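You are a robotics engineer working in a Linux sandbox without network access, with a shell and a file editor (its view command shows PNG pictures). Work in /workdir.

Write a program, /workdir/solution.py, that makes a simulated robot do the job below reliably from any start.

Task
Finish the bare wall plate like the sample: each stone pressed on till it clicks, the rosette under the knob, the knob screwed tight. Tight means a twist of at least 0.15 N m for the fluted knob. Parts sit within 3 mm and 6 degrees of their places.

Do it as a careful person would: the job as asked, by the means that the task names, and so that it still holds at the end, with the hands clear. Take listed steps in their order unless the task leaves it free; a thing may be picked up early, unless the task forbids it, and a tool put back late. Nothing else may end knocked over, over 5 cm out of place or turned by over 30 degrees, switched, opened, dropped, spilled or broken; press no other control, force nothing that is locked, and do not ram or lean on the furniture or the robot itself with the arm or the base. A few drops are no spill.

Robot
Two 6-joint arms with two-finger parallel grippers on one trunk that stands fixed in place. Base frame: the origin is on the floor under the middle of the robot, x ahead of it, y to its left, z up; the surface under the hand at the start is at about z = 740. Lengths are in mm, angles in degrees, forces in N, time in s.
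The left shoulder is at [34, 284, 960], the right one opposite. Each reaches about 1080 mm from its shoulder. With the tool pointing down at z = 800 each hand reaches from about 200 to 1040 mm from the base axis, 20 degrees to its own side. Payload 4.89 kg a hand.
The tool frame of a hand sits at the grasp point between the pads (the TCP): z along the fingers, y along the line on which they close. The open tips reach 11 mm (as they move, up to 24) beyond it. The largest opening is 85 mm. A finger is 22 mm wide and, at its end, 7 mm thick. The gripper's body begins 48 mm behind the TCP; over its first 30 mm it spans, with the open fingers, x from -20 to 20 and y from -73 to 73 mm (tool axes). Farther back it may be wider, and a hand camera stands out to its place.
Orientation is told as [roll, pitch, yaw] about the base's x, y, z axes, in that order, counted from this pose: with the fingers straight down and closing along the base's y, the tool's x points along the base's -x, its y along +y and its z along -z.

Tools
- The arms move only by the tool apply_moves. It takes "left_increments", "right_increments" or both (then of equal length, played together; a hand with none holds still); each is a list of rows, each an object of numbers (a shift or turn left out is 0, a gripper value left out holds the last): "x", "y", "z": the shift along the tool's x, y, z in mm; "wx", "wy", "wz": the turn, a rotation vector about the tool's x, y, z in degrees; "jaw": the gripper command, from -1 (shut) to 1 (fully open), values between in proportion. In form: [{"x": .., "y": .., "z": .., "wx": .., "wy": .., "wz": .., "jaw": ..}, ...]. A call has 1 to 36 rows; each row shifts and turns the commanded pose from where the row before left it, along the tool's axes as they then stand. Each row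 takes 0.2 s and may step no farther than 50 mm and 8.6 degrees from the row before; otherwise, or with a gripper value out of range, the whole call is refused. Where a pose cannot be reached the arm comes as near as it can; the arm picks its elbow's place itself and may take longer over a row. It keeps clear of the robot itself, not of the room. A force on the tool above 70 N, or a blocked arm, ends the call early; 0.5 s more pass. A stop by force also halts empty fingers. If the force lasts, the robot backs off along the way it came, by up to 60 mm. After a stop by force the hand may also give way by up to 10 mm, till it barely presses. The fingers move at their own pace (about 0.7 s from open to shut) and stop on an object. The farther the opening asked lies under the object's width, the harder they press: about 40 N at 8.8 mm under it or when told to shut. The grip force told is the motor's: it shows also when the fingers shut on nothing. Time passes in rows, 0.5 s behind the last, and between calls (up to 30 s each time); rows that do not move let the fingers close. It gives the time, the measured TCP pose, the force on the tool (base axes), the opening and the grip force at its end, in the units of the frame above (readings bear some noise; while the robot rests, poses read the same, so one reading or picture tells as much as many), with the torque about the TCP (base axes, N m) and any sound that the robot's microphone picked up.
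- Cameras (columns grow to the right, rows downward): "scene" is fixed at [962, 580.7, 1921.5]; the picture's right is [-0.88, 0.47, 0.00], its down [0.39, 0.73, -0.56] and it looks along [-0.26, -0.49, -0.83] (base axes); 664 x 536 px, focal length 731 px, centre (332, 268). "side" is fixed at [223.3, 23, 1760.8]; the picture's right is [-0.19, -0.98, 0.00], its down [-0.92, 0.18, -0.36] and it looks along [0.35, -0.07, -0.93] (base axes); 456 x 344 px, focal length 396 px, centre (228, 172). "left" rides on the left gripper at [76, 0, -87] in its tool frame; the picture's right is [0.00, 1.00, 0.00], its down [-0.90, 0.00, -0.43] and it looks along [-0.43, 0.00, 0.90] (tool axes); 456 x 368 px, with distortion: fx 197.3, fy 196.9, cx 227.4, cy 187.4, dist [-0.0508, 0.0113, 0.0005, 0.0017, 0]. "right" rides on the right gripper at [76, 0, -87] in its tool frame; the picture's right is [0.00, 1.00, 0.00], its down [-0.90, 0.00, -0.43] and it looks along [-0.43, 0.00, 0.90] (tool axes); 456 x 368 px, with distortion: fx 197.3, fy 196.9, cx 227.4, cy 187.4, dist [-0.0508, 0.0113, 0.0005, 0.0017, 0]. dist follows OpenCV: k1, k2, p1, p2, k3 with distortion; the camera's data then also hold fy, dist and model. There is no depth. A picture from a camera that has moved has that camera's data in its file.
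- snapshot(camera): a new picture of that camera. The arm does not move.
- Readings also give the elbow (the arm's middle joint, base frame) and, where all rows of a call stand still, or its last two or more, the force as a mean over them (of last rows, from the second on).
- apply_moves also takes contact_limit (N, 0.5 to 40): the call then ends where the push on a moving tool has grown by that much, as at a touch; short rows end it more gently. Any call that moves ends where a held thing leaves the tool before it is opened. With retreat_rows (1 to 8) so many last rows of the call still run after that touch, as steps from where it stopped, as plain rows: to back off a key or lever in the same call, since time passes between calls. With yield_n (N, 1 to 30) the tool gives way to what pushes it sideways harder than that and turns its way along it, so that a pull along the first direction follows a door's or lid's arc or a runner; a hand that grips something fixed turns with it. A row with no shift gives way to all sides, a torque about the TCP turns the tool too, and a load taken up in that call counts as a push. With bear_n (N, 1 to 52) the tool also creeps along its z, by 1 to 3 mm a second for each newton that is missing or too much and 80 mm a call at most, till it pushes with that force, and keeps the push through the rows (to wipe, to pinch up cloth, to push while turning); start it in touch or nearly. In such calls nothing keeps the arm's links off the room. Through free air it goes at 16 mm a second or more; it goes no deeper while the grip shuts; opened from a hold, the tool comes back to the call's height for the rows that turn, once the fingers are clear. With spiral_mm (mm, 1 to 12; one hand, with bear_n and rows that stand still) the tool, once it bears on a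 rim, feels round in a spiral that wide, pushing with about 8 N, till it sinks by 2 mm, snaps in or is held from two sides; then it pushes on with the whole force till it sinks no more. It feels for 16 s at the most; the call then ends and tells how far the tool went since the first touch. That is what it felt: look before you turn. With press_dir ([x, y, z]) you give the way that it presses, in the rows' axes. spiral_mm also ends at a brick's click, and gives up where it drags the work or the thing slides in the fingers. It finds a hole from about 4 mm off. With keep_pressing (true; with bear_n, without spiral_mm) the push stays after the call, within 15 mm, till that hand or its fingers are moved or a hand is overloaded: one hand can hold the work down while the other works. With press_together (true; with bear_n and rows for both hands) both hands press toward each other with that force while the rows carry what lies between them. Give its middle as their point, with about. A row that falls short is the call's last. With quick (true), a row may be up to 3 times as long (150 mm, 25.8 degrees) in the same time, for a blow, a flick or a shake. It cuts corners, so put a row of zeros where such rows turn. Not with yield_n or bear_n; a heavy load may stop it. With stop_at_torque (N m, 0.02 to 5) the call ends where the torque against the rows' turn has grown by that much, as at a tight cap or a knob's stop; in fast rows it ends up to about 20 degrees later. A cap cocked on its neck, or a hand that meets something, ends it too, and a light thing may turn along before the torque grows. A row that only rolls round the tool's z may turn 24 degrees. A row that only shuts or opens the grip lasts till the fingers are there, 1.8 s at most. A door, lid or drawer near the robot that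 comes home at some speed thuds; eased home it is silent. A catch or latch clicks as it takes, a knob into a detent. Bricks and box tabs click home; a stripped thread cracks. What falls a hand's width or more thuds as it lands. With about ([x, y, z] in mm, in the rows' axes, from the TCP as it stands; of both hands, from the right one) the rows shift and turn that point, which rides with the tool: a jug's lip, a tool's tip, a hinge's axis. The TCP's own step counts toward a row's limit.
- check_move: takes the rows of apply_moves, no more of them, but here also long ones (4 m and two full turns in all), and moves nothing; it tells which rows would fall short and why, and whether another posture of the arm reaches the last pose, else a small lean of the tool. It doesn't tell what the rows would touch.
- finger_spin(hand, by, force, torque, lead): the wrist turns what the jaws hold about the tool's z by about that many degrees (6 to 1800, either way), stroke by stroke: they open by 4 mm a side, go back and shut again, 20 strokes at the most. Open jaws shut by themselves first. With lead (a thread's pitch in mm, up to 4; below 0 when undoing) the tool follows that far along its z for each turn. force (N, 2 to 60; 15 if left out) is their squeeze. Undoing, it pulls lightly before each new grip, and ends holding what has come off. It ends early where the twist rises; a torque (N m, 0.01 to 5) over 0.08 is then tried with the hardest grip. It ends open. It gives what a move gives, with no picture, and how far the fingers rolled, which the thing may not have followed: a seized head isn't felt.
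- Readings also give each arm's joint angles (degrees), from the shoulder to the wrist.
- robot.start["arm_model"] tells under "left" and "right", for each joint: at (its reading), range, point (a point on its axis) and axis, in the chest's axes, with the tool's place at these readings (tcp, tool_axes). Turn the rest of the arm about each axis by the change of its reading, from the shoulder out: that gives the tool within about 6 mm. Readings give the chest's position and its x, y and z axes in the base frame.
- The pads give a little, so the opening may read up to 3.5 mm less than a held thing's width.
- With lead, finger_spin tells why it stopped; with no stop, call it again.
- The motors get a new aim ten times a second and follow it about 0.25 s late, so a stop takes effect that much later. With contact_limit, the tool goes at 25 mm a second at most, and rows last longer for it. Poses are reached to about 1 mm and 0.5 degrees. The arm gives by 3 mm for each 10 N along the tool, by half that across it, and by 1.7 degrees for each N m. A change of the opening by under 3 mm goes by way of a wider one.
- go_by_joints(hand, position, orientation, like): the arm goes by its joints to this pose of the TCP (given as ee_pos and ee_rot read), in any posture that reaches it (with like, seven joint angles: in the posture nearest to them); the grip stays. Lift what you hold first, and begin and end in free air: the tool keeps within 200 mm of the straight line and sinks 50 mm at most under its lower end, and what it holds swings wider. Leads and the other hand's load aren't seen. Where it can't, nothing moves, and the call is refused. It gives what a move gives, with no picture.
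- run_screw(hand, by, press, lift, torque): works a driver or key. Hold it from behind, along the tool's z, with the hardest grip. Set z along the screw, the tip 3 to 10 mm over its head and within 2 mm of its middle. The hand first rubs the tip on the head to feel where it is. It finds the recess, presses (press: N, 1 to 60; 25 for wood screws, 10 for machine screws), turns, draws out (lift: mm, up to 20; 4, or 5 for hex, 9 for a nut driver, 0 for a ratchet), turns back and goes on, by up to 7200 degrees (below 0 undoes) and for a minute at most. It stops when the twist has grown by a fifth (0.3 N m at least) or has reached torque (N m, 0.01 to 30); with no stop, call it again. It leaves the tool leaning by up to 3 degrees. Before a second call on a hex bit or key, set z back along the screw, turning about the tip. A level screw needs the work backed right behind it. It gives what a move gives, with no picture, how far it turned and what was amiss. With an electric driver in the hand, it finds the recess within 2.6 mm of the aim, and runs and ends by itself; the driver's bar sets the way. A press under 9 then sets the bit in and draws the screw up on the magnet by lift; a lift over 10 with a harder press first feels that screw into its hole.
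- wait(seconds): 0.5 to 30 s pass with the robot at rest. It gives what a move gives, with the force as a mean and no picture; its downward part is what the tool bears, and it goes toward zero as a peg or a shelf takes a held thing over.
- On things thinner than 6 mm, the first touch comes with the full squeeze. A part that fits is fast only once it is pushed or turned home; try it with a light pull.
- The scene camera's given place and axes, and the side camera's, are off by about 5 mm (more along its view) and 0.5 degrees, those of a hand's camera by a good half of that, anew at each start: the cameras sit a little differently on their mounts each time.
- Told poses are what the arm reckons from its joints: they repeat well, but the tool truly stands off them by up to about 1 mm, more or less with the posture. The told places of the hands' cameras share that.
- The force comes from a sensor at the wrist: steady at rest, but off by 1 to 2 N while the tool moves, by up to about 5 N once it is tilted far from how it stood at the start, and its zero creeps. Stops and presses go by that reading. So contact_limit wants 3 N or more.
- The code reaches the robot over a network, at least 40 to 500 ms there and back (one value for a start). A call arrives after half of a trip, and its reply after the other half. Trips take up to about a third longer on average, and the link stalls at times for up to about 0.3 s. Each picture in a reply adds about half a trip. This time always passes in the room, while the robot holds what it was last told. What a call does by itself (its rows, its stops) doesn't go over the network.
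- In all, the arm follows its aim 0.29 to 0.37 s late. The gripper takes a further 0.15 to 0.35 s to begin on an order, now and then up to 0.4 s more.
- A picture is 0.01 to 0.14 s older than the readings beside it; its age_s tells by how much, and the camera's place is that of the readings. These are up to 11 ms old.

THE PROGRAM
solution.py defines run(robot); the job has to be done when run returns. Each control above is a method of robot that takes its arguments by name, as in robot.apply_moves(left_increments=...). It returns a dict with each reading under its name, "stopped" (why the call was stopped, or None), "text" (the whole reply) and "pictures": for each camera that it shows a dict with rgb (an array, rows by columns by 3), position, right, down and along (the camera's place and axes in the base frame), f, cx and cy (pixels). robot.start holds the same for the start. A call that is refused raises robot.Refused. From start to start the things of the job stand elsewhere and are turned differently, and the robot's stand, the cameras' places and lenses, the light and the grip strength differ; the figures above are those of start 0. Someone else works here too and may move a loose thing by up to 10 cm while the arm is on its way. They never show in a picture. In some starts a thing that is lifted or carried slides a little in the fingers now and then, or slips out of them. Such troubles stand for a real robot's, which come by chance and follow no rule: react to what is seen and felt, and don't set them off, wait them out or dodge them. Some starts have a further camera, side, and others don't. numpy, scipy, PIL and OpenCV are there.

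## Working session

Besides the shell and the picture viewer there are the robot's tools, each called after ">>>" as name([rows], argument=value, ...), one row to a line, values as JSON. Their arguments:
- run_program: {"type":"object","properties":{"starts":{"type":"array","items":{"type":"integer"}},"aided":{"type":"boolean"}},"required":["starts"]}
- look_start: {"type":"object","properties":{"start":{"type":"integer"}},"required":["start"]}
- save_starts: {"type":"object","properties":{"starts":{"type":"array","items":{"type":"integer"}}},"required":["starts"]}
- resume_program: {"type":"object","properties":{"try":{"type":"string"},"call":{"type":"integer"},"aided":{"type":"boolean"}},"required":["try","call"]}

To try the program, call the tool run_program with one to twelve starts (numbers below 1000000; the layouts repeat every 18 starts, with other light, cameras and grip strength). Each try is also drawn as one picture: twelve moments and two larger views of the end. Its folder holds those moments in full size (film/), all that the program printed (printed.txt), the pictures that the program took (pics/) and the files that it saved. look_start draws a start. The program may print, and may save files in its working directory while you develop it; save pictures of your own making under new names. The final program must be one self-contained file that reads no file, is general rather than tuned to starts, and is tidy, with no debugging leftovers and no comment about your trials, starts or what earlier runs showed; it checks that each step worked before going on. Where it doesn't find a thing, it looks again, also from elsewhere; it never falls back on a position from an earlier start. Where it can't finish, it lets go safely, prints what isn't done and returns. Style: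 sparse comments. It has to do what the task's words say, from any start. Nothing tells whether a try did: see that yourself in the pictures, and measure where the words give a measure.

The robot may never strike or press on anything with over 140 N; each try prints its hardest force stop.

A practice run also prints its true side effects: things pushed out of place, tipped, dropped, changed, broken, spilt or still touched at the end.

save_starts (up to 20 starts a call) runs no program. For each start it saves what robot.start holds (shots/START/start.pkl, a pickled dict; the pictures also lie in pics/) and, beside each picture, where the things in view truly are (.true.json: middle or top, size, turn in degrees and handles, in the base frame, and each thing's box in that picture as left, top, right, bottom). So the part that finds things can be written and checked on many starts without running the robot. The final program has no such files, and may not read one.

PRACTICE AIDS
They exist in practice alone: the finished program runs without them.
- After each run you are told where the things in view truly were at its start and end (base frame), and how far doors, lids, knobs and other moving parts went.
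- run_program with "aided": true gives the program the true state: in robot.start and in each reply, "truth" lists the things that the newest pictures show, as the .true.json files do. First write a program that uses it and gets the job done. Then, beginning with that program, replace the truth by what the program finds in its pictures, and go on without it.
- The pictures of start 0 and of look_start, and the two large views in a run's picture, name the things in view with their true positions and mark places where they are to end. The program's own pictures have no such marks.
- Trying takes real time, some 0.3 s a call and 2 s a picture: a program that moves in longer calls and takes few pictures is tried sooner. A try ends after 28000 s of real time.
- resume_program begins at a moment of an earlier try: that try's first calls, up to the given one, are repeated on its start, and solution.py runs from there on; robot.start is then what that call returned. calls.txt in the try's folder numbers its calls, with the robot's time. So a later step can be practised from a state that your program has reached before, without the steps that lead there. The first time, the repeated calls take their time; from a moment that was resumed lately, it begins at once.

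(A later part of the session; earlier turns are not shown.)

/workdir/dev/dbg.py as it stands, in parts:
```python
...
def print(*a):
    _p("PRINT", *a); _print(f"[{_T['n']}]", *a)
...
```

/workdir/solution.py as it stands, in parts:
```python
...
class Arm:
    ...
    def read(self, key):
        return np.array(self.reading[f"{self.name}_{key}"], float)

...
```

```bash
cd /workdir && sed -n 800,1200p solution.py
```

```text
        self.hold = None
        self.heard = ""

    def read(self, key):
        return np.array(self.reading[f"{self.name}_{key}"], float)

    def pose(self):
        _, pitch, yaw = self.read("ee_rot")
        pose = Pose(self.read("ee_pos"), yaw, -pitch)
        pose.axes = Rotation.from_euler("xyz", self.read("ee_rot"), degrees=True).as_matrix() @ TOOL_DOWN
        return pose

    def foot(self):
        return self.pose().place(self.hold.foot)

    def height(self):
        """How high over the table the held part is."""
        return self.foot()[2] - TABLE

    def tips(self):
        """The height of the lowest point of the fingers."""
        return self.pose().place(finger_points(self.read("gripper_width"), 1))[:, 2].min()

    def bearing(self, point):
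        return np.degrees(np.arctan2(point[1] - self.base[1], point[0] - self.base[0]))

    def forearm_end(self, pose):
        """The first wrist joint's place, and its distance from the shoulder in the plane of the arm."""
        wrist = pose.position - TOOL_LENGTH * pose.axes[:, 2]
        out = max(np.linalg.norm((wrist - self.base)[:2]), WRIST_OFFSET)
        along = heading(self.bearing(wrist) + self.side * np.degrees(np.arcsin(WRIST_OFFSET / out)))
        c, s = heading(np.degrees(np.arctan2(pose.axes[:2, 2] @ along, -pose.axes[2, 2])))
        far, high = np.sqrt(out ** 2 - WRIST_OFFSET ** 2) - WRIST_LINK * c, wrist[2] - self.base[2] - WRIST_LINK * s
        return self.base + at_height(far * along, high), np.hypot(far, high)

    def reaches(self, pose):
        return all(MIN_STRETCH < self.forearm_end(p)[1] < MAX_STRETCH for p in (pose, pose.shifted(LIFT * UP)))

    def drawn_in(self, pose):
        """The pose, moved toward the shoulder if it is out of reach."""
        while (excess := self.forearm_end(pose)[1] - MAX_STRETCH) > 0:
            pose = pose.shifted(at_height(-(excess + 1) * heading(self.bearing(pose.position)), 0))
        return pose

    def take(self, reading):
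        """Keeps a reply; returns why its call was stopped, or None."""
        self.reading = reading
        self.heard += str(reading.get("heard", ""))
        return reading["stopped"]

    def play(self, rows, **options):
        return self.take(self.robot.apply_moves(**{f"{self.name}_increments": rows}, **options))

    def move(self, *goals, opening=None, **options):
        rows, last = [], self.pose()
        for goal in goals:
            for pose in last.steps(goal):
                turn = Rotation.from_matrix(last.axes.T @ pose.axes).as_rotvec(degrees=True)
                values = np.append(last.axes.T @ (pose.position - last.position), turn)
                rows.append(dict(zip(("x", "y", "z", "wx", "wy", "wz"), values.tolist())))
                last = pose
        if opening is not None:
            rows[0]["jaw"] = self.jaw(opening)
        for first in range(0, len(rows), 36):
            if self.play(rows[first:first + 36], **options):
                break
        return self.reading["stopped"]

    def miss(self, goal):
        return np.linalg.norm(self.pose().position - goal.position)

    def settle(self, goal, tolerance):
        for _ in range(2):
            if self.miss(goal) > tolerance:
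                self.move(goal, contact_limit=TOUCH)

    @staticmethod
    def jaw(opening):
        return float(np.clip(2 * opening / FULL_OPENING - 1, -1, 1))

    def grip(self, opening):
        self.play([{"jaw": self.jaw(opening)}, {}])

    def grips(self):
        return self.read("gripper_width") > 6 and self.read("gripper_force") > 10

    def grips_across(self, kind):
        return self.grips() and -4 < self.read("gripper_width") - 2 * SHAPES[kind].radius < 1.5

    def check_hold(self):
        if self.hold and not self.grips():
            kind, self.hold = self.hold.kind, None
            raise Trouble(f"the {kind} part left the fingers")

    def look(self):
        """A view from the hand's camera, with the outlines of what hides the scene in it."""
        view = View(self.robot.snapshot(camera=self.name)["pictures"][self.name], self.mount)
        view.hiding = self.outlines()
        return view

    def outlines(self):
        pose, opening = self.pose(), float(self.read("gripper_width"))
        hiding = [pose.place(finger_points(opening, side)) for side in (1, -1)] + [pose.place(GRIPPER_BODY)]
        return hiding + [SHAPES[self.hold.kind].hull(self.foot(), 1.0)] if self.hold else hiding


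class Job:
    def __init__(self, robot):
        self.robot = robot
        self.arms = [Arm(robot, "left"), Arm(robot, "right")]
        self.active = None
        self.plate = self.easel = self.wanted = None
        self.parts = []  # loose on the table, as last seen
        self.stones = {}  # peg: colour of the stone that is fast on it
        self.rosette_on = self.knob_on = self.knob_tight = False
        self.ready = self.finished = self.inspection_due = False
        self.laid_axis = UP  # where the top of the part pointed that was last turned over
        self.bad_grips = []  # places and yaws at which the fingers failed
        self.setbacks = 0  # since the last part went on

    def on_plate(self, ring, height):
        return over_table(self.plate.ring_centres()[ring], height)

    # Moving about

    def bulk_room(self, arm, pose):
        """The gap from hand and wrist to the easel and to the parked other hand."""
        points = np.vstack([pose.place(HAND_POINTS), arm.forearm_end(pose)[0]])
        parked = PARK * [1, -arm.side, 1]
        gaps = np.maximum(np.linalg.norm((points - parked)[:, :2], axis=1) - 110, parked[2] - 30 - points[:, 2])
        if self.easel is not None:
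            gaps = np.minimum(gaps, self.easel.distance(points))
        return min(gaps[:-1].min(), gaps[-1] - WRIST_RADIUS)

    def room(self, arm, pose, opening, ignored=None):
        """The gap between the hand and the nearest thing."""
        rim = (PLATE_RADIUS + RIM_INSIDE) / 2
        rings = [(*self.plate.centre, rim, PLATE_RADIUS - rim, RIM_TOP)]
        rings += [(*part.xy, 0, SHAPES[part.kind].radius, SHAPES[part.kind].height)
                  for part in self.parts if part is not ignored]
        for ring, xy in enumerate(self.plate.ring_centres()):
            shape = SHAPES.get(self.stones.get(ring), Shape(3, (STUD_TOP if ring == STUD else PEG_TOP) - PLATE_FLOOR))
            rings.append((*xy, 0, shape.radius, PLATE_FLOOR + shape.height))
        x, y, radius, half, top = np.array(rings).T[:, :, None]
        points = pose.place(np.vstack([finger_points(opening, side) for side in (1, -1)]))
        beside = np.abs(np.hypot(points[:, 0] - x, points[:, 1] - y) - radius) - half
        return min(np.maximum(beside, points[:, 2] - TABLE - top).min(), self.bulk_room(arm, pose) - BULK_MARGIN)

    def park(self, arm):
        self.travel(arm, Pose(PARK * [1, arm.side, 1]), FULL_OPENING)

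    def use(self, arm):
        if self.active not in (None, arm):
            self.park(self.active)
        self.active = arm

    def travel(self, arm, goal, opening=None):
        """Goes through free air, round the easel if need be."""
        start, goal = arm.pose(), arm.drawn_in(goal)
        enough = min(self.bulk_room(arm, start), self.bulk_room(arm, goal), 45) - 5
        best = (-np.inf, None)
        for back in range(0, 301, 30):
            line = max(start.position[0], goal.position[0]) - back
            stops = [p.shifted([line - p.position[0], 0, 0]) for p in (start, goal) if p.position[0] > line] + [goal]
            path = [arm.drawn_in(pose) for a, b in zip([start] + stops, stops) for pose in a.steps(b)]
            room = min(self.bulk_room(arm, pose) for pose in path)
            if room > best[0]:
                best = (room, path)
            if room >= enough:
                break
        for path in (best[1], [goal], [goal]):
            stopped = arm.move(*path, opening=opening)
            arm.check_hold()
            if stopped:
                raise Trouble(f"the {arm.name} hand was stopped on its way")
            if arm.miss(goal) < 4:
                return
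        raise Trouble(f"the {arm.name} hand did not get where it was sent")

    def rise(self, arm, height=LIFT):
        """Straight up, till the finger tips are that high over the table."""
        for _ in range(2):
            if (missing := TABLE + height - arm.tips()) > 5:
                arm.move(arm.pose().shifted(missing * UP))

    # Looking

    def notice(self, view):
        for part in find_parts(view, self.plate, self.easel):
            same = [p for p in self.parts if np.linalg.norm(p.xy - part.xy) < 14 + 0.015 * max(p.range, part.range)]
            upturned = part.kind not in COLOURS and any(p.kind in COLOURS and p.kind in self.due() for p in same)
            if not upturned and not any(p.range < 0.7 * part.range for p in same):
                self.parts = [p for p in self.parts if p not in same] + [part]

    def scene(self):
        return View(self.robot.snapshot(camera="scene")["pictures"]["scene"])

    def survey(self, arm, spot):
        self.use(arm)
        x, y, lean = spot
        self.travel(arm, Pose([x, y * arm.side, PARK[2]], 0, lean), FULL_OPENING)
        return arm.look()

    def views_round(self, arm, xy, turn=0):
        """Views of that place from several sides."""
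        views = []
        for yaw, lean, beyond, height in VIEWS_ROUND:
            pose = Pose(over_table(xy + beyond * heading(yaw + turn), height), yaw + turn, lean)
            poses = [arm.drawn_in(pose.shifted([-back, 0, 0])) for back in range(0, 160, 10)]
            self.travel(arm, max(poses, key=lambda p: min(self.bulk_room(arm, p), 20)), FULL_OPENING)
            views.append(arm.look())
        return views

    def calibrate(self, arm):
        """Finds the bare plate, and from it how the hand's camera truly sits."""
        self.use(arm)
        for beyond, height, reach in ((20, 140, 40), (-30, 130, 70), (60, 120, 130)):
            self.travel(arm, Pose(over_table(self.plate.centre + [beyond, 0], height)), FULL_OPENING)
            view = arm.look()
            if (plate := find_plate(view, self.plate, reach, 45, {}, tolerance=1.5)) is not None:
                break
        else:
            raise Trouble("the bare plate is not where it seemed to be")
        self.plate = plate
        result = calibrate([v.picture for v in [view] + self.views_round(arm, self.plate.centre)], self.plate)
        if result is None:
            raise Trouble("the views of the plate do not agree")
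        arm.mount, self.plate = result

    def read_sample(self, arm):
        """Reads the sample between the open fingers; a stone hidden in one view is read from the next."""
        x, y = self.plate.centre
        for back, aside, height in SAMPLE_VIEWS:
            self.travel(arm, Pose(over_table([x - back, y + aside], height), 0, 40), FULL_OPENING)
            if (sample := find_sample(arm.look())) is None:
                continue
            easel, colours = sample
            if self.easel is not None:
                offsets = (easel.stones() - easel.middle)[:, None] - (self.easel.stones() - self.easel.middle)
                same = np.linalg.norm(offsets, axis=2).argmin(1)
                colours = [colour or self.wanted[k] for colour, k in zip(colours, same)]
            self.easel, self.wanted, y = easel, colours, easel.middle[1]
            if all(colours):
                return
        raise Trouble("the sample could not be read")

    def look_around(self):
        left, right = self.arms
        self.active = None
        for arm in self.arms:
            self.park(arm)
        scene = self.scene()
        spots = MAIN_SURVEY + (WIDER_SURVEY[2:] if self.setbacks else ())
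        surveys = [(left, self.survey(left, spot)) for spot in spots]
        earlier = [] if self.setbacks else [View(picture) for picture in self.robot.start["pictures"].values()]
        centre = plate_roughly(earlier + [scene] + [view for _, view in surveys])
        if centre is None:
            raise Trouble("the bare plate was not found")
        self.plate = Plate(centre, 0.0)
        self.calibrate(left)
        self.read_sample(left)
        surveys += [(right, self.survey(right, spot)) for spot in MAIN_SURVEY]
        self.calibrate(right)
        for view in [scene] + [View(view.picture, arm.mount) for arm, view in surveys]:
            self.notice(view)
        self.ready = True

    def nearest_arm(self, xy):
        return min(self.arms, key=lambda arm: np.linalg.norm(xy - arm.base[:2]) + 90 * (arm is not self.active))

    def identify(self, arm, part):
        """Looks at a part on the table from several sides: what it is and how it lies. None if nothing is there."""
        self.use(arm)
        kinds = {*self.due(), "knob"} | ({"rosette"} if not self.rosette_on else set())
        for turn in (0, 55, -55) if "rosette" in self.due() else (0,):  # on its edge, it shows only when faced
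            seen = likeliest(self.views_round(arm, part.xy, turn), sorted(kinds), part.xy, TABLE, flat=True)
            if seen.match > FAINT_MATCH:
                break
        else:
            self.parts.remove(part)
            return None
        if seen.kind == "rosette" and abs(seen.axis[2]) < 0.5 and seen.axis @ self.laid_axis < 0:
            seen.axis = -seen.axis
        part.kind, part.xy, part.range = seen.kind, seen.middle[:2], 0.0
        return seen

    def search(self):
        """Looks for loose parts ever more thoroughly, a look at a time. An upturned stone shows only its brass."""
        yield
        for spots in (MAIN_SURVEY, WIDER_SURVEY):
            for arm in sorted(self.arms, key=lambda arm: arm is not self.active):
                for spot in spots:
                    yield self.notice(self.survey(arm, spot))
            for part in [p for p in self.parts if p.kind not in self.due() and p.range > 0]:
                yield self.identify(self.nearest_arm(part.xy), part)
        yield self.notice(self.scene())

    def loose(self):
        """The loose parts that can go on next."""
        for _ in self.search():
            if found := [part for part in self.parts if part.kind in self.due()]:
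                return found
        self.parts = []
        raise Trouble(f"no loose {' or '.join(self.due())} part was seen on the table")

    def plate_seen_in(self, view):
        for reach, turn in ((5, 3), (110, 45)):
            plate = find_plate(view, self.plate, reach, turn, self.stones)
            if plate is not None:
                self.plate = plate
                return True
        return False

    def view_plate(self, arm, pose, opening=None, most=np.inf):
        """Looks at the plate from that pose, moved on till the hand hides little of it; updates its place."""
        ahead = heading(pose.yaw)
        beyond = np.clip(40 - (pose.position[:2] - self.plate.centre) @ ahead, 0, most)
        self.travel(arm, pose.shifted(at_height(beyond * ahead, 0)), opening)
        view = arm.look()
        if self.plate_seen_in(view):
            return view
        for shift, height in ((60 * ahead, 110), (60 * ahead[::-1] * [1, -1], 130), (-40 * ahead, 160)):
            place = over_table(self.plate.centre + shift, height)
            self.travel(arm, Pose(place, pose.yaw, pose.lean))
            view = arm.look()
            if self.plate_seen_in(view):
                return view
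        if (centre := plate_roughly([view, self.scene()])) is not None:
            self.plate.centre = centre
        raise Trouble("the plate is not where it was")

    def find_stray(self, arm, views):
        """The stance of a part that lies loose on the plate, or None."""
        fixed = [SHAPES[colour].hull(self.on_plate(peg, PLATE_FLOOR), 0.5) for peg, colour in self.stones.items()]
        if self.rosette_on:
            fixed.append(swept(((SHAPES["rosette"].height, 18.5),), self.on_plate(STUD, PLATE_FLOOR)))

        def masked(views):
            for view in views:
                view.hiding = view.hiding + fixed
            return views

        def found(views, xy, least):
            seen = likeliest(views, self.due(), xy, FLOOR, flat=False)
            on_plate = np.linalg.norm(seen.middle[:2] - self.plate.centre) < PLATE_RADIUS + 10
            return seen if on_plate and seen.match > least else None

        for xy in stray_places(masked(views), self.due(), self.plate):
            if seen := found(views, xy, 0.2):
                if seen := found(masked(self.views_round(arm, seen.middle[:2])), seen.middle[:2], GOOD_MATCH):
                    return seen
        return None

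    # Planning

    def due(self):
        """The kinds of part that go on next."""
        colours = sorted({self.wanted[peg] for peg in range(len(PEGS)) if peg not in self.stones})
        return colours or (["rosette"] if not self.rosette_on else [] if self.knob_on else ["knob"])

    def best_pose(self, arm, point, in_hand, lean, opening, ignored=None, yaws=None, least_room=0.0):
        """Cost and pose of the roomiest way for this arm to bring a point of the hand to that point."""
        best, bearing = (np.inf, None), arm.bearing(point)
        failed = [yaw for xy, yaw in self.bad_grips if np.linalg.norm(xy - point[:2]) < 6]
        for turn in np.arange(-90, 91, 7.5) if yaws is None else wrapped(np.array(yaws) - bearing, 360):
            pose = holding(point, in_hand, bearing + turn, lean)
            if abs(turn) < 110 and arm.reaches(pose):
                room = self.room(arm, pose, opening, ignored)
                cost = max(AMPLE_ROOM - room, 0) ** 2 + 0.03 * abs(pose.yaw)
                cost += 25 * sum(abs(wrapped(pose.yaw - yaw, 180)) < 25 for yaw in failed)
                if room > least_room and cost < best[0]:
                    best = (cost, pose)
        return best

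    def upright_pose(self, arm, kind, foot, lean, spare, ignored=None):
        return self.best_pose(arm, foot, foot_in_hand(kind, lean), lean, 2 * SHAPES[kind].radius + spare, ignored)

    def plan(self, part, foot, leans):
        """The arm and lean that best take the part to that place, or None."""
        best = (np.inf, None)
        for lean in leans:
            for arm in self.arms:
                cost = 0.6 * lean + 3 * (arm is not self.active)
                for place, spare in ((over_table(part.xy), PICK_SPARE), (foot, RELEASE_SPARE)):
                    if cost < best[0]:
                        cost += self.upright_pose(arm, part.kind, place, lean, spare, part)[0]
                if cost < best[0]:
                    best = (cost, (arm, lean))
        return best[1]

    def free_spots(self, near):
        """Clear places on the table within easy reach of both hands, the best first."""
        spots = np.stack(np.meshgrid(np.arange(450, 740, 20.0), np.arange(-300, 301, 20.0)), -1).reshape(-1, 2)
        gaps = [np.linalg.norm(spots - part.xy, axis=1) - SHAPES[part.kind].radius for part in self.parts]
        gaps += [np.linalg.norm(spots - self.plate.centre, axis=1) - PLATE_RADIUS,
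                 self.easel.distance(over_table(spots)) - 100]
        gaps += [EASY_REACH + 40 - np.linalg.norm(spots - arm.base[:2], axis=1) for arm in self.arms]
        cost = 20 * np.maximum(70 - np.min(gaps, 0), 0) + np.linalg.norm(spots - near[:2], axis=1)
        return over_table(spots[cost.argsort()])

    def next_stone(self):
```

```bash
cd /workdir && sed -n 1200,1600p solution.py
```

```text
    def next_stone(self):
        """A loose stone and its peg, paired so that no hand has to stretch more than it must."""
        free = [peg for peg in range(len(PEGS)) if peg not in self.stones]
        stones, pegs = self.loose(), self.plate.pegs()

        def strain(arm, stone, peg):
            far = max(np.linalg.norm(xy - arm.base[:2]) for xy in (stone.xy, pegs[peg]))
            return max(far - EASY_REACH, 0) ** 2 + 0.01 * far + 1e7 * (stone.kind != self.wanted[peg])

        costs = np.array([[[strain(arm, stone, peg) for arm in self.arms] for peg in free] for stone in stones])
        pairs = [pair for pair in zip(*linear_sum_assignment(costs.min(2))) if costs[pair].min() < 1e7]
        pairs.sort(key=lambda pair: (self.arms[costs[pair].argmin()] is not self.active, free[pair[1]] // 4))
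        i, j = pairs[self.setbacks // 2 % len(pairs)]
        return stones[i], free[j]

    # Handling

    def sight(self, arm, part, lean):
        """Looks closely at a part before it is gripped. Returns it, as now seen, and the pose that grips it."""
        kind = part.kind
        for _ in range(3):
            pose = self.upright_pose(arm, kind, over_table(part.xy), lean, PICK_SPARE, part)[1]
            if pose is None:
                raise Trouble(f"there is no room to grip the {kind} part")
            self.travel(arm, pose.shifted(LIFT * UP), 2 * SHAPES[kind].radius + 30)
            view, expected = arm.look(), part.xy
            self.parts.remove(part)
            self.notice(view)
            near = [p.xy for p in self.parts if p.kind == kind and np.linalg.norm(p.xy - expected) < 35]
            xy = min(near, key=lambda xy: np.linalg.norm(xy - expected), default=expected)
            seen = stance([view], kind, xy, TABLE, flat=True)
            found = near or seen.match > GOOD_MATCH
            xy = seen.middle[:2] if found and not near else xy
            part = Part(kind, xy, float(np.linalg.norm(seen.middle - view.origin)))
            self.parts = [p for p in self.parts if np.linalg.norm(p.xy - part.xy) > 14] + [part]
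            if np.linalg.norm(part.xy - expected) < 14:
                break
        xy = fit_part(view, kind, part.xy, TABLE) if found else None
        if xy is None or seen.axis[2] < 1 or kind == "knob":
            seen = self.identify(arm, part)
            if seen and seen.axis[2] < 1:
                self.put_right(seen, TABLE, part)
                raise Trouble(f"a {seen.kind} part had fallen over")
            if not seen or seen.kind != kind:
                raise Trouble(f"the {kind} part is no longer where it was seen")
        part.xy = xy if xy is not None and np.linalg.norm(xy - seen.middle[:2]) < 5 else seen.middle[:2]
        return part, holding(over_table(part.xy), foot_in_hand(kind, lean), pose.yaw, lean)

    def close_on(self, arm, kind, place, pose, opening, slack):
        """Comes down on the part at that place and shuts the fingers; they may be held up by slack."""
        above = pose.shifted((TABLE + LIFT - pose.place(finger_points(opening, 1))[:, 2].min()) * UP)
        self.travel(arm, above, opening)
        arm.settle(above, 1.2)
        if not arm.move(pose, contact_limit=TOUCH):
            arm.settle(pose, 1.0)
        if arm.pose().position[2] < pose.position[2] + slack:
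            arm.grip(0)
            if arm.grips():
                return
            arm.grip(opening)
        self.bad_grips.append((place[:2], pose.yaw))
        raise Trouble(f"the fingers did not get hold of the {kind} part")

    def lift(self, arm):
        self.rise(arm, LIFT + SHAPES[arm.hold.kind].grip)
        arm.check_hold()

    def pick(self, arm, part, lean):
        self.use(arm)
        part, pose = self.sight(arm, part, lean)
        kind, foot = part.kind, over_table(part.xy)
        if self.room(arm, pose, 2 * SHAPES[kind].radius + PICK_SPARE, part) < 3:
            pose = self.upright_pose(arm, kind, foot, lean, PICK_SPARE, part)[1] or pose
        self.close_on(arm, kind, foot, pose, 2 * SHAPES[kind].radius + PICK_SPARE, 2.5)
        now = arm.pose()
        arm.hold = Hold(kind, lean, now.axes.T @ (foot - now.position) * [1, 0, 1])
        if not arm.grips_across(kind):
            self.bad_grips.append((part.xy, pose.yaw))
            self.let_go(arm)
            raise Trouble(f"the {kind} part did not sit right in the fingers")
        self.parts.remove(part)
        self.lift(arm)

    def let_go(self, arm, spare=RELEASE_SPARE):
        width = max(arm.read("gripper_width"), 2 * SHAPES[arm.hold.kind].radius)
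        arm.hold = None
        arm.grip(width + spare)
        self.rise(arm)

    def set_down(self, arm, spots):
        """Puts the held part on the table, at the first of these places where the hand has room."""
        hold, best = arm.hold, (np.inf, None)
        for spot in spots[::4]:
            found = self.best_pose(arm, spot, hold.foot, hold.lean, 2 * SHAPES[hold.kind].radius + 18)
            best = min(best, found, key=lambda option: option[0])
            if best[0] < 3:
                break
        if best[1] is None:
            raise Trouble(f"there is no room to put the {hold.kind} part down")
        self.travel(arm, best[1].shifted(LIFT * UP))
        return self.lower(arm)

    def lower(self, arm):
        """Lowers the held part till it touches, and lets go."""
        arm.move(arm.pose().shifted((-arm.height() - 12) * UP), contact_limit=TOUCH)
        arm.check_hold()
        part = Part(arm.hold.kind, arm.foot()[:2], np.inf)
        self.parts.append(part)
        self.let_go(arm, 18)
        return part

    def is_fast(self, arm):
        """Tries the held part with light pulls; the first may only ease a strain that the grip has left."""
        start = arm.pose().position[2]
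        for _ in range(3):
            pose = arm.pose()
            resisted = arm.move(*(pose.shifted(k * UP) for k in np.arange(0.7, 7, 0.7)), contact_limit=TUG)
            arm.check_hold()
            if not resisted or arm.pose().position[2] > start + 4:
                return False
        return True

    def ways_to_take(self, arm, seen, floor, ignored):
        """For a part that lies anyhow: cost, pose, opening and hold of each grip.

        The hold's lean stands the part up or else lays it on its side; in between it would roll onto its head.
        """
        shape, ends = SHAPES[seen.kind], np.arange(TIPPING_LEANS[0], TIPPING_LEANS[-1] + 1, 5.0)
        ups = np.array([Pose(seen.middle, 0, end).axes.T @ UP for end in ends])
        for yaw in arm.bearing(seen.middle) + np.arange(-100, 101, 10.0):
            across = turned(seen.axis[:2], -yaw)[1]
            square = np.sqrt(max(1 - across ** 2, 0))
            width = 2 * shape.radius * square + shape.height * abs(across)
            for lean in TIPPING_LEANS:
                in_hand = middle_in_hand(width, lean, min(seen.middle[2] - floor - 1.2, 9))
                cost, pose = self.best_pose(arm, seen.middle, in_hand, lean, width + 11, ignored, [yaw], -9)
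                if pose is not None:
                    tilts = np.degrees(np.arccos(np.clip(ups @ pose.axes.T @ seen.axis, -1, 1)))
                    unrest = np.minimum(np.maximum(tilts, 4 * tilts - 60), 45 + np.abs(tilts - 90)) + 0.1 * np.abs(ends)
                    k = unrest.argmin()
                    cost += 0.5 * unrest[k] + 0.1 * abs(lean) + 300 * (across * square) ** 2
                    hold = Hold(seen.kind, ends[k], in_hand - ups[k] * shape.height / 2)
                    yield cost + 3 * (arm is not self.active), arm, pose, width + 11, hold

    def put_right(self, seen, floor, part=None):
        """Takes a part that lies anyhow to a free place on the table. False if it is fast where it is."""
        ways = [way for arm in self.arms for way in self.ways_to_take(arm, seen, floor, part)]
        if not ways:
            raise Trouble(f"no hand can get at the {seen.kind} part")
        _, arm, pose, opening, hold = min(ways, key=lambda way: way[0])
        self.use(arm)
        self.close_on(arm, seen.kind, seen.middle, pose, opening, 6)
        arm.hold = hold
        if part is None and self.is_fast(arm):
            self.bad_grips.append((seen.middle[:2], pose.yaw))
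            self.let_go(arm)
            return False
        self.parts = [p for p in self.parts if p is not part]
        self.lift(arm)
        self.set_down(arm, self.free_spots(seen.middle))
        self.laid_axis = arm.pose().axes @ pose.axes.T @ seen.axis
        return True

    def fetch(self, part, foot, leans):
        """Picks the part up so that it can be put at that place, by way of the table if no one grip does it."""
        plan = self.plan(part, foot, leans)
        if plan is None:
            spots = self.free_spots(part.xy)
            if (first := self.plan(part, spots[0], LEANS)) is None:
                middle = over_table(part.xy, SHAPES[part.kind].height / 2)
                self.put_right(Stance(part.kind, UP, middle), TABLE, part)
                raise Trouble(f"the {part.kind} part was hard to get at")
            self.pick(first[0], part, first[1])
            part = self.set_down(first[0], spots)
            if (plan := self.plan(part, foot, leans)) is None:
                raise Trouble(f"no hand can put the {part.kind} part in its place")
        self.pick(plan[0], part, plan[1])
        return plan[0]

    def aim(self, arm, ring, seat):
        """Measures the plate and the grip from above. Returns the yaw to come down with, and the view."""
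        hold = arm.hold

        def best():
            pose = self.upright_pose(arm, hold.kind, self.on_plate(ring, seat), hold.lean, RELEASE_SPARE)[1]
            if pose is None:
                raise Trouble(f"there is no room to put the {hold.kind} part on")
            return pose

        pose, expected = best(), self.on_plate(ring, seat)
        view = self.view_plate(arm, pose.shifted((LIFT - seat) * UP))
        foot = arm.foot()
        if (xy := fit_part(view, hold.kind, foot[:2], foot[2])) is not None:
            hold.foot = hold.foot + arm.pose().axes.T @ at_height(xy - foot[:2], 0) * [1, 0, 1]
        elif not self.setbacks:
            raise Trouble(f"the {hold.kind} part does not sit well in the fingers")
        return (best() if np.linalg.norm(self.on_plate(ring, seat) - expected) > 8 else pose).yaw, view

    def over(self, arm, ring, height, yaw):
        return holding(self.on_plate(ring, height), arm.hold.foot, yaw, arm.hold.lean)

    def come_close(self, arm, ring, height, yaw):
        """Brings the held part's foot down to that height over a peg or the stud."""
        above, goal = self.over(arm, ring, LIFT, yaw), self.over(arm, ring, height, yaw)
        if arm.miss(above) > 4 or abs(arm.pose().yaw - yaw) > 3:
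            self.travel(arm, above)
        if not arm.move(goal, contact_limit=TOUCH):
            arm.settle(goal, 0.8)
        arm.check_hold()

    def feel_in(self, arm, force):
        down = arm.pose().axes.T @ -UP
        arm.play([{}] * 8, bear_n=force, spiral_mm=4, press_dir=down.tolist())
        arm.check_hold()

    def recover(self):
        """Gets the hand up and empty after a setback."""
        arm = self.active
        if not self.ready:
            return
        self.inspection_due = True
        self.rise(arm)
        if arm.hold and arm.grips():
            self.set_down(arm, self.free_spots(arm.foot()))
        arm.hold = None
        self.travel(arm, arm.pose().shifted(30 * UP), FULL_OPENING)
        self.notice(arm.look())

    # The steps of the job

    def set_stone(self):
        stone, peg = self.next_stone()
        arm = self.fetch(stone, self.on_plate(peg, PLATE_FLOOR), LEANS)
        arm.heard = ""
        for _ in range(2):
            yaw, _ = self.aim(arm, peg, PLATE_FLOOR)
            self.come_close(arm, peg, PEG_TOP + 2, yaw)
            if "snap" not in arm.heard:
                self.feel_in(arm, PRESS)
            if "snap" in arm.heard or self.is_fast(arm):
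                break
            self.lift(arm)
        else:
            raise Trouble(f"the {stone.kind} stone did not click")
        self.stones[peg] = stone.kind
        self.let_go(arm)
        if not stone_sits(self.view_plate(arm, arm.pose(), 60, most=65), self.plate, peg, stone.kind):
            raise Trouble(f"the {stone.kind} stone was not seen on its peg")

    def fit_rosette(self):
        rosette = min(self.loose(), key=lambda part: part.range)
        arm = self.fetch(rosette, self.on_plate(STUD, PLATE_FLOOR), LEANS)
        for _ in range(3):
            _, view = self.aim(arm, STUD, PLATE_FLOOR)
            foot = arm.foot()
            yaw = arm.pose().yaw + wrapped(self.plate.yaw - petal_yaw(view, foot[:2], foot[2]), PETAL_PITCH)
            self.come_close(arm, STUD, STUD_TOP + 3, yaw)
            for force in (TOUCH, 8, 12):
                if arm.height() > PLATE_FLOOR + 2:
                    arm.move(self.over(arm, STUD, PLATE_FLOOR - 4, yaw), contact_limit=force)
                    arm.check_hold()
            if arm.height() < PLATE_FLOOR + 7:
                break
            self.lift(arm)
        else:
            raise Trouble("the rosette did not go down the stud")
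        self.let_go(arm)
        if not rosette_sits(self.view_plate(arm, arm.pose(), FULL_OPENING), self.plate):
            raise Trouble("the rosette does not sit right")
        self.rosette_on = True

    def start_knob(self):
        knob = min(self.loose(), key=lambda part: part.range)
        arm = self.fetch(knob, self.on_plate(STUD, KNOB_SEAT), [0])
        for _ in range(3):
            yaw, _ = self.aim(arm, STUD, KNOB_SEAT)
            self.come_close(arm, STUD, STUD_TOP + 3, yaw)
            arm.move(self.over(arm, STUD, KNOB_SEAT - 2, yaw), contact_limit=4)
            arm.check_hold()
            if abs(arm.height() - KNOB_START) < 1.2:
                return arm, Pose(arm.pose().position, yaw)
            self.lift(arm)
        raise Trouble("the knob did not sit on the thread")

    def spin(self, arm, by, torque):
        """Rolls the knob. Returns how far that takes it along the thread, and whether it was stopped."""
        stopped = arm.take(self.robot.finger_spin(hand=arm.name, by=by, force=15, torque=torque,
                                                  lead=THREAD_PITCH if by > 0 else -THREAD_PITCH))
        if arm.read("gripper_width") < SHAPES["knob"].radius:
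            raise Trouble("the knob fell off the stud")
        return THREAD_PITCH * abs(arm.reading.get("fingers rolled", by)) / 360, bool(stopped)

    def withstands(self, arm, pose, torque):
        """One slow stroke from that pose with the hardest grip. True if it ends at that torque."""
        arm.move(pose, contact_limit=TOUCH)
        arm.grip(0)
        stopped = arm.grips_across("knob") and arm.play([{"wz": 1.5}] * 36, stop_at_torque=torque)
        arm.grip(2 * SHAPES["knob"].radius + RELEASE_SPARE)
        return bool(stopped)

    def run_down(self, arm, start):
        """Screws the knob on and tightens it. False if it jams on the way or finds no hold."""
        travel, sunk, down, resists, pose = KNOB_START - KNOB_SEAT, 0.0, False, False, start
        for _ in range(10):
            arm.move(pose, contact_limit=TOUCH)
            step, stopped = self.spin(arm, 720, TIGHTEN)
            sunk += step
            pose = start.shifted(-min(sunk, travel) * UP)
            down = down or (stopped and sunk > 0.7 * travel)
            resists = stopped and self.withstands(arm, pose, TIGHT)
            if resists or (not down and sunk > 2 * travel):
                break
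        for _ in range(3 * down):  # weak fingers slip, but draw it a little tighter with each stroke
            if self.withstands(arm, pose, TIGHTEN):
                break
        self.knob_tight = down and resists
        return down

    def back_off(self, arm, yaw):
        """Undoes the knob. True if it has come off and is held."""
        for _ in range(4):
            arm.move(Pose(arm.pose().position, yaw), contact_limit=TOUCH)
            if self.spin(arm, -720, 2 * TIGHTEN)[1] or arm.grips():
                break
        return arm.grips()

    def screw_knob(self):
        arm, start = self.start_knob()
        hold, arm.hold = arm.hold, None
        for tries_left in (2, 1, 0):
            if self.run_down(arm, start) or not tries_left:
                break
            if self.back_off(arm, start.yaw):
                arm.hold = hold
                raise Trouble("the knob did not run down its thread")
        self.knob_on = True
        self.rise(arm, LIFT + 20)

    def inspect(self):
        """Checks from several sides what is on the plate, and clears away a part that lies loose on it."""
        arm = self.nearest_arm(self.plate.centre)
        self.use(arm)
        self.view_plate(arm, Pose(self.on_plate(STUD, 85)), FULL_OPENING)
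        views = self.views_round(arm, self.plate.centre, (0, 0, 20, -20)[self.setbacks % 4])
        self.stones = {peg: colour for peg, colour in self.stones.items()
                       if any(stone_sits(view, self.plate, peg, colour) for view in views)}
        for view in views:
            self.notice(view)
        if self.due() and (stray := self.find_stray(arm, views)):
            if self.put_right(stray, FLOOR):
                raise Trouble(f"a {stray.kind} part lay on the plate")
            offsets = np.linalg.norm(self.plate.pegs() - stray.middle[:2], axis=1)
            peg = int(offsets.argmin())
            if self.wanted[peg] != stray.kind or offsets[peg] > 3 or stray.axis[2] < 0.95:
                raise Trouble(f"a {stray.kind} part is stuck on the plate")
            self.stones[peg] = stray.kind
        self.inspection_due, self.finished = False, not self.due()

    def next_step(self):
        if not self.ready:
            self.look_around()
        elif self.inspection_due or not self.due():
            self.inspect()
        else:
            {"rosette": self.fit_rosette, "knob": self.screw_knob}.get(self.due()[0], self.set_stone)()

    def attempt(self, step):
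        try:
            step()
        except (Trouble, self.robot.Refused) as trouble:
            print(f"Setback: {trouble}.")
            self.setbacks += 1
            return False
        return True

    def withdraw(self):
        if arm := self.active:
            if arm.hold and arm.grips():
                self.lower(arm)
            arm.hold = None
            arm.move(arm.pose().shifted(30 * UP))
            self.park(arm)

    def finish(self):
        most, shaken = 0, False
        while not self.finished and self.setbacks < MAX_SETBACKS:
            shaken = not self.attempt(self.recover if shaken else self.next_step)
            done = self.ready + len(self.stones) + self.rosette_on + self.knob_on
            if done > most:
                most, self.setbacks = done, 0
        self.attempt(self.withdraw)
        missing = len(PEGS) - len(self.stones)
        undone = ([f"{missing} of the stones"] * (missing > 0) + ["the rosette"] * (not self.rosette_on)
                  + ["tightening the knob" if self.knob_on else "the knob"] * (not self.knob_tight))
        print(f"Not done: {', '.join(undone)}." if undone else "The plate is finished.")


def run(robot):
    Job(robot).finish()
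```

```bash
cd /workdir && awk 'length>120{print FILENAME": "FNR}' solution.py; python3 - <<'E'
import ast,re
src=open('solution.py').read()
t=ast.parse(src)
names=set()
for n in ast.walk(t):
    if isinstance(n,(ast.FunctionDef,ast.ClassDef)): names.add(n.name)
for n in t.body:
    if isinstance(n,ast.Assign):
        for x in ast.walk(n):
            if isinstance(x,ast.Name) and isinstance(x.ctx,ast.Store): names.add(x.id)
for n in ast.walk(t):
    if isinstance(n,ast.Attribute) and isinstance(n.ctx,ast.Store): names.add(n.attr)
for k in sorted(names):
    c=len(re.findall(r'\b'+k+r'\b',src))
    if c<2: print('unused',k)
E
grep -n "open(\|truth\|pickle\|import " solution.py; grep -n "#" solution.py; cp solution.py dev/final_candidate_1.py
```

```text
unused __post_init__
5:from dataclasses import dataclass
7:import cv2
8:import numpy as np
9:from scipy.ndimage import gaussian_filter1d
10:from scipy.optimize import least_squares, linear_sum_assignment
11:from scipy.spatial.transform import Rotation
17:# The plate; heights count from the table.
25:STUD = len(PEGS)  # its number among the engraved rings
27:# The easel: the sample's stones lie in a leaning plane whose middle is set back from the label.
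36:# The arms, and the hand in tool axes.
40:FINGER_THICKNESS = ((0, 7), (6, 8), (12, 10), (20, 14), (28, 19), (45, 28))  # by distance from the tip
46:# The way of working.
48:MAIN_SURVEY = ((520, 230, 0), (680, 230, 25))  # x, y to the hand's side, lean
50:SAMPLE_VIEWS = ((30, 0, 190), (30, 0, 230), (90, 120, 220), (90, -120, 220))  # back, aside, height
51:VIEWS_ROUND = ((70, 0, 20, 85), (0, 0, 20, 85), (-70, 0, 20, 85), (0, 25, -10, 75))  # yaw, lean, beyond, height
56:TIGHTEN, TIGHT = 0.25, 0.17  # N m
78:    grip: float = 0.0  # height of the finger tips over its foot when it is held
79:    feature: tuple = ()  # the profile by which it is located
80:    pieces: tuple = ()  # material and profile of each, from the foot up
149:        self.hiding = []  # outlines of things in the way
537:    range: float = 0.0  # from how far it was seen
791:    foot: np.ndarray  # in tool axes
912:        self.parts = []  # loose on the table, as last seen
913:        self.stones = {}  # peg: colour of the stone that is fast on it
916:        self.laid_axis = UP  # where the top of the part pointed that was last turned over
917:        self.bad_grips = []  # places and yaws at which the fingers failed
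918:        self.setbacks = 0  # since the last part went on
923:    # Moving about
985:    # Looking
1074:        for turn in (0, 55, -55) if "rosette" in self.due() else (0,):  # on its edge, it shows only when faced
1153:    # Planning
1215:    # Handling
1428:    # The steps of the job
1512:        for _ in range(3 * down):  # weak fingers slip, but draw it a little tighter with each stroke
```

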